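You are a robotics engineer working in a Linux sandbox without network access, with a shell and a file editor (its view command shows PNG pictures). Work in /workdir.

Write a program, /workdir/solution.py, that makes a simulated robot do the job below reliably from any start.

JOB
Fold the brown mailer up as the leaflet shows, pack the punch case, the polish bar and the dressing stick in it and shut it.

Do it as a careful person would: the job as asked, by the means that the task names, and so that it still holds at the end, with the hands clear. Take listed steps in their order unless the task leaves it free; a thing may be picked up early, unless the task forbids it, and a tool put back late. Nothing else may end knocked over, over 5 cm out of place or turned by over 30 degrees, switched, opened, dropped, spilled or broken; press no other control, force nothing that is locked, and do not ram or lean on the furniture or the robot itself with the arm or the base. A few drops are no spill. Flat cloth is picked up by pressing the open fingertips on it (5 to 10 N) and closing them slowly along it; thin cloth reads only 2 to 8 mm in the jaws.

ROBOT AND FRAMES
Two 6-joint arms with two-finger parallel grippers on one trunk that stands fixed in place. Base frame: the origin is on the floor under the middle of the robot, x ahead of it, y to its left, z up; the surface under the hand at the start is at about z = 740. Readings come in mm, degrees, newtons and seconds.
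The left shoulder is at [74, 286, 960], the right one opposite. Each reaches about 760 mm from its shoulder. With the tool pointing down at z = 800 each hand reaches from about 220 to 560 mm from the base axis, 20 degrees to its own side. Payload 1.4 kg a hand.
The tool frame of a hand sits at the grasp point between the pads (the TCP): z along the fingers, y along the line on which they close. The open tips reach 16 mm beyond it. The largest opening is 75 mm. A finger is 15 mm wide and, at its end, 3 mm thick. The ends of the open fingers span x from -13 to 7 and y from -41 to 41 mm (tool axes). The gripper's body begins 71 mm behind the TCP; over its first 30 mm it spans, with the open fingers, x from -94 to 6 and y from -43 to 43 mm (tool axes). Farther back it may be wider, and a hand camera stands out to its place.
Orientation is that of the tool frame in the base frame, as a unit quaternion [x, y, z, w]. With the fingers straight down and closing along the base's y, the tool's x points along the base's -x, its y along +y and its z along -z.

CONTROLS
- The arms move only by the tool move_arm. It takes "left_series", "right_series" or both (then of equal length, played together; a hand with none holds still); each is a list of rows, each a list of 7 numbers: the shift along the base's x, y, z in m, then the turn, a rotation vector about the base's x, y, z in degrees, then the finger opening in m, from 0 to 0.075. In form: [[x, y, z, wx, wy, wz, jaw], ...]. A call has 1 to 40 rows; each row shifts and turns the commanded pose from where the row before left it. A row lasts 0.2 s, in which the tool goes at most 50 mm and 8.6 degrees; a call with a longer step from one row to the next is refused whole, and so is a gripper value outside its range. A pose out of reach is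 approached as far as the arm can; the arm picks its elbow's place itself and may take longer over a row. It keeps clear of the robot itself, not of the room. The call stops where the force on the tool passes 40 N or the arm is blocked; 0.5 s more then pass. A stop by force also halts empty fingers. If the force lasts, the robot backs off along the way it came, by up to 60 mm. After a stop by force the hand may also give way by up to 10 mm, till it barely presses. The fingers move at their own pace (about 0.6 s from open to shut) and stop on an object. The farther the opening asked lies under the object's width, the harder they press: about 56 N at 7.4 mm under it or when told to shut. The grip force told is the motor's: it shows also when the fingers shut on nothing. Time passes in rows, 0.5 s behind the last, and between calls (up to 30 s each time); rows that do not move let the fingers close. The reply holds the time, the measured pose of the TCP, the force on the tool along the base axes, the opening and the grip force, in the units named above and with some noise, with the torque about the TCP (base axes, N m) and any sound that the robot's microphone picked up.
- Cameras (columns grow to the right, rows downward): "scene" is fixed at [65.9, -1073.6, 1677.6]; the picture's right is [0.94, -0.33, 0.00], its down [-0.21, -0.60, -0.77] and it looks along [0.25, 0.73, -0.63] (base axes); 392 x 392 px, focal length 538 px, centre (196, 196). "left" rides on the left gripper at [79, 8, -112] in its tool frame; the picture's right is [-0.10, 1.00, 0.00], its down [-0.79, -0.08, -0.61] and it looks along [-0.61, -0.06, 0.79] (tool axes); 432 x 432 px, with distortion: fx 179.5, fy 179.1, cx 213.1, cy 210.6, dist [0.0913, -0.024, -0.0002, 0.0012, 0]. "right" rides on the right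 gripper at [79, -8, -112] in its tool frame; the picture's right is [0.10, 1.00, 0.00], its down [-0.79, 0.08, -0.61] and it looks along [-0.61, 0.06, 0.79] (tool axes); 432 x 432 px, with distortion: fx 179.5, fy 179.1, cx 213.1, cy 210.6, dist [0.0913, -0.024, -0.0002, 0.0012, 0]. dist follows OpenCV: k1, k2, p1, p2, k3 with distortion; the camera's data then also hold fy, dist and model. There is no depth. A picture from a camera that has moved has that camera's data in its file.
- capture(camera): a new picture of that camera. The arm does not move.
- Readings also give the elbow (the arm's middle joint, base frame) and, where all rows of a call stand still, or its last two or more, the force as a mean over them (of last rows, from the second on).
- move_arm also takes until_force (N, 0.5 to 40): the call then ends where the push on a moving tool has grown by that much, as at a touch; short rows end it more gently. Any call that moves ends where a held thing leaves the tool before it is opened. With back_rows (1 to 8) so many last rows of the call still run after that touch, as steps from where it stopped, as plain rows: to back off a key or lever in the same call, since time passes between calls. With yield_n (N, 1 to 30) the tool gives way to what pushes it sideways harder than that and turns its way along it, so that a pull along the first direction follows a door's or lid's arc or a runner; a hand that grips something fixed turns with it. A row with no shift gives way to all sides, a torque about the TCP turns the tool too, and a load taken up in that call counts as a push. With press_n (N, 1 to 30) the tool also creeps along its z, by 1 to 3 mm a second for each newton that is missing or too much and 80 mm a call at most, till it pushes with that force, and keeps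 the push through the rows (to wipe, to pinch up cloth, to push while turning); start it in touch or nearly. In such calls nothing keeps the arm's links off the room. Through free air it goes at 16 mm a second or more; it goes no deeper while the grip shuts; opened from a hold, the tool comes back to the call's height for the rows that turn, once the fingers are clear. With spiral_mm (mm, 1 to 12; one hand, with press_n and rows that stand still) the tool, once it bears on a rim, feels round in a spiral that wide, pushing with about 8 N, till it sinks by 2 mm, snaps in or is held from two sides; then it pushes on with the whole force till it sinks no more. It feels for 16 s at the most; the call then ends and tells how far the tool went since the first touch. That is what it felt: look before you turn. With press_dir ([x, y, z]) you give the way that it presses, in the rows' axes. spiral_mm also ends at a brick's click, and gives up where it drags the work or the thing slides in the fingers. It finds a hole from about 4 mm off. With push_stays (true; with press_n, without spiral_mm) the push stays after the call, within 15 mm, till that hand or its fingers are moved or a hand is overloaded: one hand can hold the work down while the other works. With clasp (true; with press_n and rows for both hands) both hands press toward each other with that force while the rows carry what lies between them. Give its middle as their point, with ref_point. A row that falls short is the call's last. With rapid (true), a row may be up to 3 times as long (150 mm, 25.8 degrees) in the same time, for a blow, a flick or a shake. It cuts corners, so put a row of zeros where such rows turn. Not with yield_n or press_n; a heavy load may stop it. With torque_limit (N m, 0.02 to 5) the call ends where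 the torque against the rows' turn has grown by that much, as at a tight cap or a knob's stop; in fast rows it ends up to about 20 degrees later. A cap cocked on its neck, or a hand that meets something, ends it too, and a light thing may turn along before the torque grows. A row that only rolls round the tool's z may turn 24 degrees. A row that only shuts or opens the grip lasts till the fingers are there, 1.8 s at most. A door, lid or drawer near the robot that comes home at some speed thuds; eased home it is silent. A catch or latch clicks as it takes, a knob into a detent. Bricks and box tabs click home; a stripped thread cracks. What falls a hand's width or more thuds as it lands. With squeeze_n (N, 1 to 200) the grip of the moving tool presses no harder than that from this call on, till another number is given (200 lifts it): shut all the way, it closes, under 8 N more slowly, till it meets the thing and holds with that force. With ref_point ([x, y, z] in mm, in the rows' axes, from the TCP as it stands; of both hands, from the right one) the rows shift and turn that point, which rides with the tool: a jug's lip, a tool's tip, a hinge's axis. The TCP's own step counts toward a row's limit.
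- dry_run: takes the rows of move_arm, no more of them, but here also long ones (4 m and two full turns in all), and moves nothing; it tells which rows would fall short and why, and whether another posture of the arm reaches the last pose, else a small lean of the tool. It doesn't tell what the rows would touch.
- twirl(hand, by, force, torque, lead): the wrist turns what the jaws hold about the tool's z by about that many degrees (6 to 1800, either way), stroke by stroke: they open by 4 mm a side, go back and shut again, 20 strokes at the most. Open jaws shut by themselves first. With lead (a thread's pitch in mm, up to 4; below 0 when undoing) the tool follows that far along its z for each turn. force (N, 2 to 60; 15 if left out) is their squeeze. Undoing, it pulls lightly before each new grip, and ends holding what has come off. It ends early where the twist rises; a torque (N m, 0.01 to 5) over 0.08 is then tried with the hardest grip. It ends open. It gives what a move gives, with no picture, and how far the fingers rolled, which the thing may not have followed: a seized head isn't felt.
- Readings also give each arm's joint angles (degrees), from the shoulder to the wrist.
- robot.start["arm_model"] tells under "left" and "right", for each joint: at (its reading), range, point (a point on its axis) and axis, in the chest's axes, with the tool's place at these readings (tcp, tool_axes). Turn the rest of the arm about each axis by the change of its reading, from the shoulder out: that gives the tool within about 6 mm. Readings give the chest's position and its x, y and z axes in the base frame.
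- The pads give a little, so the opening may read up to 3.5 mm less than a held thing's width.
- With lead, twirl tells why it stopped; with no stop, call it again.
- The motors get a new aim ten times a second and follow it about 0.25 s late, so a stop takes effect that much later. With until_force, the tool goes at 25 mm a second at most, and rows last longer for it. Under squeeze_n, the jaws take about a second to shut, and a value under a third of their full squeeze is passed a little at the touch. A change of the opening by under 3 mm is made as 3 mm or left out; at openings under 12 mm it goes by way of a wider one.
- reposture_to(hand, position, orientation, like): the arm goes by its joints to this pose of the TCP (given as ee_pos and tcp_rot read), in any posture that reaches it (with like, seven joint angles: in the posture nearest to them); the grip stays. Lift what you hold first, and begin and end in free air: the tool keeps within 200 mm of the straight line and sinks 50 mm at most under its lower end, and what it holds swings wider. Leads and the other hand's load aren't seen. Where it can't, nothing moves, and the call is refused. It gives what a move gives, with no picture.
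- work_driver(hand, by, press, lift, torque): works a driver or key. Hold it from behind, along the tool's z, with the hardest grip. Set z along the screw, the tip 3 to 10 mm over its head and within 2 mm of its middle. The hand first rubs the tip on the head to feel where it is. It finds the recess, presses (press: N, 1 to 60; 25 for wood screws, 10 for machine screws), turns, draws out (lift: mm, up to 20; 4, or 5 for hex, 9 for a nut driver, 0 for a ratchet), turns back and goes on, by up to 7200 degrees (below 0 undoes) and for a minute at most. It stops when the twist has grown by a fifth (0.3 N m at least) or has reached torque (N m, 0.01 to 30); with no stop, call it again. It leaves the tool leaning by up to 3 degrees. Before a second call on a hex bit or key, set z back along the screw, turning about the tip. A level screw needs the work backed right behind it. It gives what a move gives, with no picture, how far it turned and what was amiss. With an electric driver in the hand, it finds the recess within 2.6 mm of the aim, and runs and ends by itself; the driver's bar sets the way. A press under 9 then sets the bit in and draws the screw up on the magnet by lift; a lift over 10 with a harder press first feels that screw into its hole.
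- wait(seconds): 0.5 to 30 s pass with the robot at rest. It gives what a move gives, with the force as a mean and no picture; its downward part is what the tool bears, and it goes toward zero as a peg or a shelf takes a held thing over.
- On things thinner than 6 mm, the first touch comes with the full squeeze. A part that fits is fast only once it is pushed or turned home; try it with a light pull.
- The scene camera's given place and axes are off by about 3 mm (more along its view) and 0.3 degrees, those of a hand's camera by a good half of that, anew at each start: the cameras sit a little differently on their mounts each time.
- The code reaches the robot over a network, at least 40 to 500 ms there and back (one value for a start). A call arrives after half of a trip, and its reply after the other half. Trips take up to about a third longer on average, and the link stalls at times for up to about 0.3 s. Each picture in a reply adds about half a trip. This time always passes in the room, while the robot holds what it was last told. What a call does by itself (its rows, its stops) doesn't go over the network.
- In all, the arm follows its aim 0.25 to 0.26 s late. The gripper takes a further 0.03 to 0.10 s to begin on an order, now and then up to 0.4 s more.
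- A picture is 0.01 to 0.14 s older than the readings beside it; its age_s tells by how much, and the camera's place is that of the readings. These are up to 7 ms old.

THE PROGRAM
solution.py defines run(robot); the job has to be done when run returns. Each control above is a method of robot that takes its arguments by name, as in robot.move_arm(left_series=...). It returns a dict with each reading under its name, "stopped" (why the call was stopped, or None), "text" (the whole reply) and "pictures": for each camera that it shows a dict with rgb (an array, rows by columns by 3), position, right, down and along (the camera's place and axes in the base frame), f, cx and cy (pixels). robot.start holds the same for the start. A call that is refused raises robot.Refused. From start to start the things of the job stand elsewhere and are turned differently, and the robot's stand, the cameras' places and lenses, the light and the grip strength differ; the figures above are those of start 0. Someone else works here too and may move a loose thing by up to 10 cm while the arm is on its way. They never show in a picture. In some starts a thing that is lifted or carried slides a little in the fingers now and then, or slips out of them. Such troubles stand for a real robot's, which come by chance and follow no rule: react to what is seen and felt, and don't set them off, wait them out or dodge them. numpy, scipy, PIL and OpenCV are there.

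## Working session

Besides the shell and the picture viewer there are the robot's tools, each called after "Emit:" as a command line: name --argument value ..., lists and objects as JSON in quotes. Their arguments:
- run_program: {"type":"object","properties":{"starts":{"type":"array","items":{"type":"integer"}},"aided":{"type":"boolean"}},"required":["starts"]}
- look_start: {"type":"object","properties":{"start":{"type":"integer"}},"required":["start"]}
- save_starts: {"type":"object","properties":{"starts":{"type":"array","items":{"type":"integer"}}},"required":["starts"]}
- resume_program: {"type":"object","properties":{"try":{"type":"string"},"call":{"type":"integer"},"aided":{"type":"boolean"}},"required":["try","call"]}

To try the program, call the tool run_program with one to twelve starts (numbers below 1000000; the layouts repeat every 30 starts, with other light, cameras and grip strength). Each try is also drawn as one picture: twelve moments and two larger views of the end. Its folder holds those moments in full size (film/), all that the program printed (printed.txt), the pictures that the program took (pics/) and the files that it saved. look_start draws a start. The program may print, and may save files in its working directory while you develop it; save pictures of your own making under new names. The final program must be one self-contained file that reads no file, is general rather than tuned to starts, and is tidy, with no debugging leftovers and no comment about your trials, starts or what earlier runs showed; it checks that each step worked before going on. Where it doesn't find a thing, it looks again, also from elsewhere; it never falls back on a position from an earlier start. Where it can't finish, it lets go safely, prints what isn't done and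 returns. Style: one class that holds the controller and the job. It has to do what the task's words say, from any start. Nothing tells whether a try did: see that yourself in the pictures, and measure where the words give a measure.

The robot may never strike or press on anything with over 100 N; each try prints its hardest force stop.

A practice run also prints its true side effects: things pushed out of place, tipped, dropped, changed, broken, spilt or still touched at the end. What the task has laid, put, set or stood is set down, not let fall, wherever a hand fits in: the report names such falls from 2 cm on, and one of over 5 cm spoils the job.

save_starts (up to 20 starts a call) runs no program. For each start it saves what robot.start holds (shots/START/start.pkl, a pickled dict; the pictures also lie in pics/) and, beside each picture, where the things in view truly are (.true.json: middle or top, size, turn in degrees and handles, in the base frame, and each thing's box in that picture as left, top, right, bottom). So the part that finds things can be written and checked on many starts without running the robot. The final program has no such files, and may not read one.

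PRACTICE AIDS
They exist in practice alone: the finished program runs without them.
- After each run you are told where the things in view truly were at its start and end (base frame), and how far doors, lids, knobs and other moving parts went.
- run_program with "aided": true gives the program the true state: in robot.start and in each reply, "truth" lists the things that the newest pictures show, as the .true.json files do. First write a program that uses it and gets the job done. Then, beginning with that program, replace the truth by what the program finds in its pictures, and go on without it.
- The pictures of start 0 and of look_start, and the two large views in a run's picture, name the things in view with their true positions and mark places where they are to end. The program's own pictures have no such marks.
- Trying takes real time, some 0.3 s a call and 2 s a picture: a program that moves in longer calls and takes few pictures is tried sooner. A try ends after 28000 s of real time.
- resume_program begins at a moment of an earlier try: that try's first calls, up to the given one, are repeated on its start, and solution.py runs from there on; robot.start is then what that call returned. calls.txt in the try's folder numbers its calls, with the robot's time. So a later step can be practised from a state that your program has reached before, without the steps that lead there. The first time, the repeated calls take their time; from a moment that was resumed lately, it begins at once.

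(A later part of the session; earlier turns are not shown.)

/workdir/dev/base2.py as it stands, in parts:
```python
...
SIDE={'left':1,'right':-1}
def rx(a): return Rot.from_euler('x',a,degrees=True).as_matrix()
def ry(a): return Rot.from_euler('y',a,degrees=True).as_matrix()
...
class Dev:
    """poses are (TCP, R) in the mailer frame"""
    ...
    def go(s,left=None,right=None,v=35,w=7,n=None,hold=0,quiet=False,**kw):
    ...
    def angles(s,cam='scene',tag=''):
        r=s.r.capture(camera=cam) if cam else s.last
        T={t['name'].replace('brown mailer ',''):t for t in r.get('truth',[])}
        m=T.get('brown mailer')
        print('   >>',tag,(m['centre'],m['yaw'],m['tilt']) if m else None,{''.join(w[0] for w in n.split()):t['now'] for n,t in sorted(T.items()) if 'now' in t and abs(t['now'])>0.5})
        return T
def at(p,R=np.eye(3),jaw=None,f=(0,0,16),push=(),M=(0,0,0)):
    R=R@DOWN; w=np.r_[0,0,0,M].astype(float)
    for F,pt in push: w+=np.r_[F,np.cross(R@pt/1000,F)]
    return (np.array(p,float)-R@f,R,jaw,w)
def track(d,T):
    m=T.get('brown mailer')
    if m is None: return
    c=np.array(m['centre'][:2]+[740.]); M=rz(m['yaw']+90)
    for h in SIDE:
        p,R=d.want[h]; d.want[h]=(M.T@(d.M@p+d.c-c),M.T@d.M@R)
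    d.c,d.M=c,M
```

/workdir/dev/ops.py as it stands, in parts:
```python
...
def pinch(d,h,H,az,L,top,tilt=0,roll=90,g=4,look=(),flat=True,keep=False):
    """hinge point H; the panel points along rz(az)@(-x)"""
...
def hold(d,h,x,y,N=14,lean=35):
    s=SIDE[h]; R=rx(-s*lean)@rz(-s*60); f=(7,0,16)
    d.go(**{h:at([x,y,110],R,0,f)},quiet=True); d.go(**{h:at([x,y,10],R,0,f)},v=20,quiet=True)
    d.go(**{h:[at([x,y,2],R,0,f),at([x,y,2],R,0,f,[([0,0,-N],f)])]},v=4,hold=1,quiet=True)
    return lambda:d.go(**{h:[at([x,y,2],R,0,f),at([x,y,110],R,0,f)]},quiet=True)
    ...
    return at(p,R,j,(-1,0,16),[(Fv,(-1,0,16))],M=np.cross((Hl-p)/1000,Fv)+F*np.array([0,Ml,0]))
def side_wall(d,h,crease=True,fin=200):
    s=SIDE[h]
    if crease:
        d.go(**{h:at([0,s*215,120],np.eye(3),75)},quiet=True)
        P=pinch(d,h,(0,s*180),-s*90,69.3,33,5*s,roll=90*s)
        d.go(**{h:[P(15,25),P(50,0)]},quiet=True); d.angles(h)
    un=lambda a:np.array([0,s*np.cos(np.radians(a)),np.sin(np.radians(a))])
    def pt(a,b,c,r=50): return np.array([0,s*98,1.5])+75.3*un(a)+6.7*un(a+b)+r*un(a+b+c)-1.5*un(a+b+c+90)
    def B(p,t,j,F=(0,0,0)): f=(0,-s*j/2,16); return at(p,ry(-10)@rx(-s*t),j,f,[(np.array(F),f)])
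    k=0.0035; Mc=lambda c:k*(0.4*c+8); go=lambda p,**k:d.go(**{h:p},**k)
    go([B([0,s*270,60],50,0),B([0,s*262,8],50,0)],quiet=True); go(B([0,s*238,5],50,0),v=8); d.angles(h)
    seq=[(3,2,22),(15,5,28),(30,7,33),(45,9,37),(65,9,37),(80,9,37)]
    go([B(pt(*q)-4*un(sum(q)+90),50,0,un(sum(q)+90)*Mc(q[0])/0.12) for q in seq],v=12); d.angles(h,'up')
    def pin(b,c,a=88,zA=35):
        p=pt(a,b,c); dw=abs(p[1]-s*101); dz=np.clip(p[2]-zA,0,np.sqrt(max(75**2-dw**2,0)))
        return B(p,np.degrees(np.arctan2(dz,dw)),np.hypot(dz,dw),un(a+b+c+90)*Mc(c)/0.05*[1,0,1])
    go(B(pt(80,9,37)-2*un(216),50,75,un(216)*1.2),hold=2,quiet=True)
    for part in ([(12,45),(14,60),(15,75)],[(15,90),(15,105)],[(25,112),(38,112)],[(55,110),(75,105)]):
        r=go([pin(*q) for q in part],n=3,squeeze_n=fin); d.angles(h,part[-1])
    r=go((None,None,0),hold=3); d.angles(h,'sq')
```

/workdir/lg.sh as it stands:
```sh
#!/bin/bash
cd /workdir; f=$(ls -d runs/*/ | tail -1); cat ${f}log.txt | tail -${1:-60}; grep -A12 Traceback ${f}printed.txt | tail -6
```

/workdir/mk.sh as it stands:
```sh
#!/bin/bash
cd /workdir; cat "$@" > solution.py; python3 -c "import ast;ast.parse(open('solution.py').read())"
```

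Emit:
resume_program --try "033_start27" --call 147 --aided true

```text
start 27: the program ran to its end; ended at 265 s after 8 calls; force stops 0; side effects: parcel right side is still touched; parcel right inner is still touched; picture: runs/036_start27/film.png
truly, at the start (base frame, mm): brown mailer middle [372.0, 45.0, 741.0], turned -89.0 degrees; punch case middle [620.0, 321.0, 748.0], turned 93.0 degrees; brown mailer inside top [376.0, 45.0, 743.0], turned -89.0 degrees; polish bar middle [560.0, -230.0, 748.0], turned 149.0 degrees; dressing stick middle [361.0, -315.0, 748.0], turned -6.0 degrees; brown mailer right inner wall middle [376.0, -169.0, 741.0], turned to 0.0 degrees (shut 90.0, open 0.0); brown mailer right wall top middle [375.0, -130.0, 741.0], turned to 0.0 degrees (shut 90.0, open 0.0); brown mailer right outer wall middle [375.0, -90.0, 741.0], turned to -0.0 degrees (shut 90.0, open 0.0); brown mailer left front ear middle [276.0, 165.0, 741.0], turned to -0.0 degrees (shut 90.0, open 0.0); brown mailer left outer wall middle [370.0, 180.0, 741.0], turned to -0.0 degrees (shut 90.0, open 0.0); brown mailer right back ear middle [469.0, -75.0, 741.0], turned to 0.0 degrees (shut 90.0, open 0.0); brown mailer front wall middle [277.0, 43.0, 741.0], turned to -0.0 degrees (shut 90.0, open 0.0); brown mailer right front ear middle [280.0, -78.0, 741.0], turned to -0.0 degrees (shut 90.0, open 0.0); brown mailer left wall top middle [370.0, 220.0, 741.0], turned to 0.0 degrees (shut 90.0, open 0.0); brown mailer left inner wall middle [369.0, 259.0, 741.0], turned to 0.0 degrees (shut 90.0, open 0.0); brown mailer left back ear middle [465.0, 168.0, 741.0], turned to 0.0 degrees (shut 90.0, open 0.0)
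truly, at the end (base frame, mm): brown mailer middle [437.0, 36.0, 742.0], turned -93.0 degrees; punch case middle [620.0, 321.0, 748.0], turned 93.0 degrees; brown mailer inside top [441.0, 36.0, 743.0], turned -93.0 degrees; polish bar middle [560.0, -230.0, 748.0], turned 149.0 degrees; brown mailer right inner wall middle [432.0, -56.0, 781.0], turned to 112.1 degrees (shut 90.0, open 0.0); brown mailer right outer wall middle [432.0, -62.0, 778.0], turned to 90.1 degrees (shut 90.0, open 0.0); brown mailer right wall top middle [432.0, -59.0, 816.0], turned to 67.9 degrees (shut 90.0, open 0.0); brown mailer right front ear middle [400.0, -58.0, 776.0], turned to 89.6 degrees (shut 90.0, open 0.0); brown mailer back wall middle [532.0, 31.0, 742.0], turned to 0.0 degrees (shut 90.0, open 0.0); brown mailer front wall middle [378.0, 39.0, 778.0], turned to 91.1 degrees (shut 90.0, open 0.0); brown mailer right back ear middle [525.0, -90.0, 742.0], turned to 1.0 degrees (shut 90.0, open 0.0); brown mailer left back ear middle [537.0, 153.0, 742.0], turned to 1.1 degrees (shut 90.0, open 0.0); brown mailer lid middle [626.0, 27.0, 742.0], turned to 0.0 degrees (shut 90.0, open 0.0); brown mailer left outer wall middle [443.0, 171.0, 742.0], turned to 0.1 degrees (shut 90.0, open 0.0); brown mailer left front ear middle [385.0, 160.0, 777.0], turned to 0.9 degrees (shut 90.0, open 0.0); brown mailer right lid wing middle [620.0, -87.0, 742.0], turned to 1.1 degrees (shut 90.0, open 0.0)
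truly, parts that move: brown mailer right inner wall turns from 90 (shut) to 0 (open) degrees: 0 at the start, 0 to 112.1 on the way, 112.1 at the end; brown mailer right wall top turns from 90 (shut) to 0 (open) degrees: 0 at the start, 0 to 68.1 on the way, 67.9 at the end; brown mailer right outer wall turns from 90 (shut) to 0 (open) degrees: -0 at the start, -0 to 90.1 on the way, 90.1 at the end; brown mailer left front ear turns from 90 (shut) to 0 (open) degrees: -0 at the start, -0 to 0.9 on the way, 0.9 at the end; brown mailer left outer wall turns from 90 (shut) to 0 (open) degrees: -0 at the start, -0 to 0.2 on the way, 0.1 at the end; brown mailer right back ear turns from 90 (shut) to 0 (open) degrees: 0 at the start, 0 to 1 on the way, 1 at the end; brown mailer front wall turns from 90 (shut) to 0 (open) degrees: -0 at the start, -0 to 91.2 on the way, 91.1 at the end; brown mailer right front ear turns from 90 (shut) to 0 (open) degrees: -0 at the start, -0 to 89.6 on the way, 89.6 at the end
```

```bash
cd /workdir && ./lg.sh 42 | sed "s/'l[bfw][et]': [0-9.]*, //g; s/'rbe': [0-9.]*, //"; python3 mont.py 036 left c=100,160,332,340 s=3 k=2 last=2
```

```text
   >>  ([435.0, 39.0, 742.0], -92.0, 0) {'fw': 91.2, 'rfe': 89.6, 'riw': 112.1, 'row': 90.0, 'rwt': 67.9}
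t258.7 l tip[-60.5  55.2  35.7] err[-0.3  0.3 -0.2] [ 0.1  0.1 -0. ] F[-1.2, 0.4, 1.0] jaw 60.2 
t260.2 l tip[-59.9  57.1 138.1] err[0.3 2.1 2.3] [ 0.1 -0.1  0.1] F[-1.9, -2.3, -2.8] jaw 60.2 
   >> fw free ([435.0, 39.0, 742.0], -92.0, 0) {'fw': 91.1, 'rfe': 89.6, 'riw': 111.9, 'rlw': 1.1, 'row': 90.0, 'rwt': 68.1}
t262.6 l tip[ 4.1  3.7 50.2] err[0. 0. 0.] [0. 0. 0.] F[-7.0, 2.4, 0.4] jaw 75.1 
   !! ['left hand out of reach, approached as far as the arm can: row 5 (row 5: the arm would meet the other arm; short by 30.0 mm and 1.0 degrees)']
   >>  ([435.0, 39.0, 742.0], -92.0, 0) {'fw': 91.1, 'rfe': 89.6, 'riw': 111.9, 'row': 90.0, 'rwt': 68.1}
t264.4 l tip[ 43.6 -26.1  11.7] err[-1.3 -1.2 -3.3] [ 0.5  0.3 -0. ] F[-9.1, 3.3, 0.0] jaw 75.1 
   >>  ([437.0, 36.0, 742.0], -93.0, 0) {'fw': 91.1, 'rfe': 89.6, 'riw': 112.1, 'row': 90.0, 'rwt': 67.9}
runs/036_start27 (540, 1392, 3)
```

View /workdir/v/a.png

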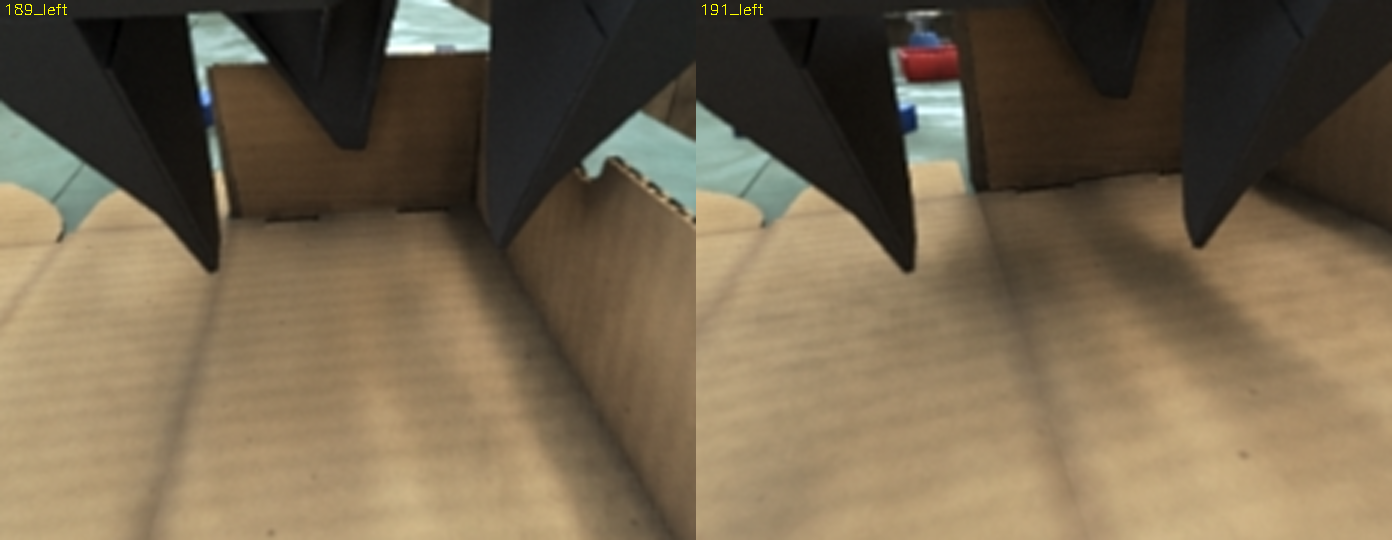

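```bash
cd /workdir && python3 - <<'E'
s=open('/workdir/dev/ops.py').read()
s=s[:s.index('def side_wall')]
s+='''def side_wall(d,h,crease=True,fin=200,seq2=([(30,25,44),(55,28,46),(75,30,48)],[(90,35,51),(95,48,54)],[(95,60,56),(95,72,58)],[(92,84,58),(90,90,58)]),lb=10):
    s=SIDE[h]
    if crease:
        d.go(**{h:at([0,s*215,120],np.eye(3),75)},quiet=True)
        P=pinch(d,h,(0,s*178.2),-s*90,71.1,35,5*s,roll=90*s)
        d.go(**{h:[P(15,25),P(50,0)]},quiet=True)
    un=lambda a:np.array([0,s*np.cos(np.radians(a)),np.sin(np.radians(a))])
    def pt(a,b,c,r=50): return np.array([0,s*98,1.5])+73.3*un(a)+6.9*un(a+b)+r*un(a+b+c)-1.5*un(a+b+c+90)
    def B(p,t,j,F=(0,0,0)): f=(0,-s*j/2,16); return at(p,ry(-lb)@rx(-s*t),j,f,[(np.array(F),f)])
    M=0.1; go=lambda p,**k:d.go(**{h:p},**k)
    go([B([0,s*270,60],50,0),B([0,s*262,8],50,0)],quiet=True); go(B([0,s*238,5],50,0),v=8,quiet=True)
    seq=[(3,2,18),(15,5,20),(30,7,22),(45,8,22),(65,8,22),(80,8,22)]
    go([B(pt(*q,r=r)-4*un(sum(q)+90),50,0,un(sum(q)+90)*M/0.12) for q,r in zip(seq,np.linspace(55,44,6))],v=12,quiet=True); d.angles(h,'up')
    def pin(b,c,r,a=88,zA=35):
        p=pt(a,b,c,r); dw=abs(p[1]-s*101); dz=np.clip(p[2]-zA,0,np.sqrt(max(75**2-dw**2,0)))
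        return B(p,np.degrees(np.arctan2(dz,dw)),np.hypot(dz,dw),un(a+b+c+90)*M/0.05*[1,0,1]+un(a+b+c)*2*[1,0,1])
    go(B(pt(80,8,22,44)-2*un(200),50,75,un(200)*1.2),hold=2,quiet=True)
    for part in seq2:
        r=go([pin(*q) for q in part],n=3,squeeze_n=fin); d.angles(h,part[-1])
    r=go((None,None,0),hold=3); d.angles(h,'sq')
'''
open('/workdir/dev/ops.py','w').write(s)
E
cat > dev/e21.py <<'E'
def run(robot):
    d=Dev(robot); d.go(left=at([-40,300,200]),quiet=True)
    free=hold(d,'left',0,50)
    side_wall(d,'right')
    h='right'; p,R=d.want[h]
    d.go(right=(p,R,40,np.zeros(6)),hold=3); d.angles('right','open'); d.go(right=(p+[0,0,100],R)); d.angles('right'); free()
E
./mk.sh dev/base2.py dev/ops.py dev/e21.py; python3 dev/mock.py
```

```text
(no output)
```

Emit:
run_program --starts '[27]' --aided true

```text
start 27: the program ran to its end; ended at 71 s after 39 calls; force stops 0; side effects: parcel right inner is still touched; picture: runs/037_start27/film.png
truly, at the start (base frame, mm): brown mailer middle [372.0, 45.0, 741.0], turned -89.0 degrees; punch case middle [620.0, 321.0, 748.0], turned 93.0 degrees; brown mailer inside top [376.0, 45.0, 743.0], turned -89.0 degrees; polish bar middle [560.0, -230.0, 748.0], turned 149.0 degrees; dressing stick middle [361.0, -315.0, 748.0], turned -6.0 degrees; brown mailer right inner wall middle [376.0, -169.0, 741.0], turned to 0.0 degrees (shut 90.0, open 0.0); brown mailer right wall top middle [375.0, -130.0, 741.0], turned to 0.0 degrees (shut 90.0, open 0.0); brown mailer right outer wall middle [375.0, -90.0, 741.0], turned to -0.0 degrees (shut 90.0, open 0.0); brown mailer left front ear middle [276.0, 165.0, 741.0], turned to -0.0 degrees (shut 90.0, open 0.0); brown mailer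 left outer wall middle [370.0, 180.0, 741.0], turned to -0.0 degrees (shut 90.0, open 0.0); brown mailer right back ear middle [469.0, -75.0, 741.0], turned to 0.0 degrees (shut 90.0, open 0.0); brown mailer front wall middle [277.0, 43.0, 741.0], turned to -0.0 degrees (shut 90.0, open 0.0); brown mailer right front ear middle [280.0, -78.0, 741.0], turned to -0.0 degrees (shut 90.0, open 0.0); brown mailer left wall top middle [370.0, 220.0, 741.0], turned to 0.0 degrees (shut 90.0, open 0.0); brown mailer left inner wall middle [369.0, 259.0, 741.0], turned to 0.0 degrees (shut 90.0, open 0.0); brown mailer left back ear middle [465.0, 168.0, 741.0], turned to 0.0 degrees (shut 90.0, open 0.0)
truly, at the end (base frame, mm): brown mailer middle [373.0, 45.0, 742.0], turned -89.0 degrees; punch case middle [620.0, 321.0, 748.0], turned 93.0 degrees; brown mailer inside top [377.0, 45.0, 743.0], turned -89.0 degrees; polish bar middle [560.0, -230.0, 748.0], turned 149.0 degrees; dressing stick middle [361.0, -315.0, 748.0], turned -6.0 degrees; brown mailer right inner wall middle [374.0, -31.0, 854.0], turned to 12.3 degrees (shut 90.0, open 0.0); brown mailer right wall top middle [374.0, -43.0, 817.0], turned to 0.2 degrees (shut 90.0, open 0.0); brown mailer right outer wall middle [374.0, -49.0, 778.0], turned to 97.5 degrees (shut 90.0, open 0.0); brown mailer left outer wall middle [370.0, 180.0, 742.0], turned to 0.0 degrees (shut 90.0, open 0.0); brown mailer right back ear middle [469.0, -75.0, 742.0], turned to 0.0 degrees (shut 90.0, open 0.0); brown mailer right front ear middle [281.0, -78.0, 742.0], turned to 0.0 degrees (shut 90.0, open 0.0); brown mailer back wall middle [468.0, 47.0, 742.0], turned to 0.0 degrees (shut 90.0, open 0.0); brown mailer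 left back ear middle [465.0, 168.0, 742.0], turned to 0.0 degrees (shut 90.0, open 0.0); brown mailer front wall middle [277.0, 43.0, 742.0], turned to 0.0 degrees (shut 90.0, open 0.0); brown mailer left front ear middle [276.0, 165.0, 742.0], turned to 0.0 degrees (shut 90.0, open 0.0); brown mailer left wall top middle [370.0, 220.0, 742.0], turned to -0.0 degrees (shut 90.0, open 0.0)
truly, parts that move: brown mailer right inner wall turns from 90 (shut) to 0 (open) degrees: 0 at the start, 0 to 34.1 on the way, 12.3 at the end; brown mailer right wall top turns from 90 (shut) to 0 (open) degrees: 0 at the start, -1.4 to 7.7 on the way, 0.2 at the end; brown mailer right outer wall turns from 90 (shut) to 0 (open) degrees: -0 at the start, -0.1 to 139.6 on the way, 97.5 at the end; brown mailer left front ear turns from 90 (shut) to 0 (open) degrees: -0 at the start, -0 to -0 on the way, 0 at the end; brown mailer left outer wall turns from 90 (shut) to 0 (open) degrees: -0 at the start, -0 to 0.1 on the way, 0 at the end; brown mailer right back ear turns from 90 (shut) to 0 (open) degrees: 0 at the start, 0 to 0 on the way, 0 at the end; brown mailer front wall turns from 90 (shut) to 0 (open) degrees: -0 at the start, -0 to -0 on the way, 0 at the end; brown mailer right front ear turns from 90 (shut) to 0 (open) degrees: -0 at the start, -0 to -0 on the way, 0 at the end
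```

```bash
cd /workdir && ./lg.sh 24 | sed "s/'l[bfw][et]': [0-9.]*, //g; s/'rbe': [0-9.]*, //"
```

```text
t18.8 r tip[   9.3 -217.4    7.7] err[2.1 1.5 1. ] [ 0.3 -0.7  0.1] F[0.2, 0.2, -0.6] jaw 75.1 settled 3
t27.6 r tip[   5.  -221.    -2.4] err[-2.  -1.6 -1.1] [-1.2 -0.2  0.6] F[-0.6, 2.2, 17.5] jaw 63.2 
t31.5 r tip[   4.8 -218.6    3.9] err[-2.  -0.  -1.2] [0.1 0.4 0.6] F[-2.3, -0.9, 15.4] jaw 63.2 
t34.0 r tip[   5.2 -211.6   22.2] err[-1.7  0.4  0.6] [0.3 0.1 0. ] F[-3.3, -3.4, 14.2] jaw 61.2 
   >> 35 ([373.0, 45.0, 741.0], -89.0, 0) {'riw': 34.1, 'rwt': 2.6}
   >> free ([373.0, 45.0, 741.0], -89.0, 0) {'riw': 11.1, 'rwt': -1.0}
   >> up ([373.0, 45.0, 741.0], -89.0, 0) {'riw': 23.4, 'row': 78.2, 'rwt': 7.5}
t53.3 r tip[  1.6 -77.2  48.4] err[-1.2 -3.  -3. ] [-0.7 -0.1 -0.2] F[-3.2, -2.6, 0.5] jaw 62.9 
   >> (75, 30, 48) ([373.0, 45.0, 741.0], -89.0, 0) {'riw': 15.0, 'row': 128.4, 'rwt': 2.7}
t56.0 r tip[ -2.7 -82.2  35.4] err[-2.6 -2.4  2.1] [0.1 0.3 0.1] F[-2.8, -3.2, 4.4] jaw 42.2 
   >> (95, 48, 54) ([373.0, 45.0, 741.0], -89.0, 0) {'riw': 13.6, 'row': 139.5, 'rwt': 0.7}
t58.7 r tip[ -0.7 -89.   23. ] err[-0.7 -0.   4.3] [0.3 0.1 0. ] F[0.9, 0.9, 7.2] jaw 23.8 
   >> (95, 72, 58) ([373.0, 45.0, 741.0], -89.0, 0) {'riw': 13.2, 'row': 139.1}
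t61.5 r tip[ -1.2 -98.4  17.8] err[-1.2 -2.8  0.8] [-0.1  0.2  0.2] F[0.3, -0.5, 3.6] jaw 10.5 
   >> (90, 90, 58) ([373.0, 45.0, 741.0], -89.0, 0) {'riw': 12.9, 'row': 123.0}
t63.9 r tip[ -1.9 -98.4  16.6] err[-1.9 -2.8 -0.4] [-0.2  0.3  0.2] F[-0.7, 0.1, 0.9] jaw 0.0 
   >> sq ([373.0, 45.0, 741.0], -89.0, 0) {'riw': 13.1, 'row': 109.2, 'rwt': 0.7}
t66.1 r tip[  -3.5 -107.2   16.3] err[ -3.3 -11.1  -0.8] [-2.1  0.6  0.2] F[0.4, -0.8, 1.0] jaw 39.8 
   >> open ([373.0, 45.0, 741.0], -89.0, 0) {'riw': 13.0, 'row': 135.2}
t68.1 r tip[  1.7 -99.1 116.4] err[ 1.6 -3.4 -0.7] [-0.3 -0.2 -0. ] F[1.1, -0.9, -3.1] jaw 40.1 
   >>  ([373.0, 45.0, 741.0], -89.0, 0) {'riw': 12.3, 'row': 97.4}
```

```bash
cd /workdir
sed -n 122,134p runs/033_start27/calls.txt | tr '\n' ';'
cat > dev/e22.py <<'E'
def run(robot):
    d=Dev(robot); track(d,d.angles('right'))
    side_wall(d,'right',crease=False)
    h='right'; p,R=d.want[h]
    d.go(right=(p,R,40,np.zeros(6)),hold=3); d.angles('right','open'); d.go(right=(p+[0,0,100],R)); d.angles('right')
E
./mk.sh dev/base2.py dev/ops.py dev/e22.py
```

```text
122 209.1 s move_arm;123 211.6 s move_arm;124 217.9 s move_arm;125 221.8 s move_arm;126 224.1 s move_arm;127 224.4 s capture;128 226.4 s move_arm;129 226.8 s capture;130 229.0 s move_arm;131 229.3 s capture;132 232.3 s move_arm;133 234.0 s move_arm;134 234.4 s capture;
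```

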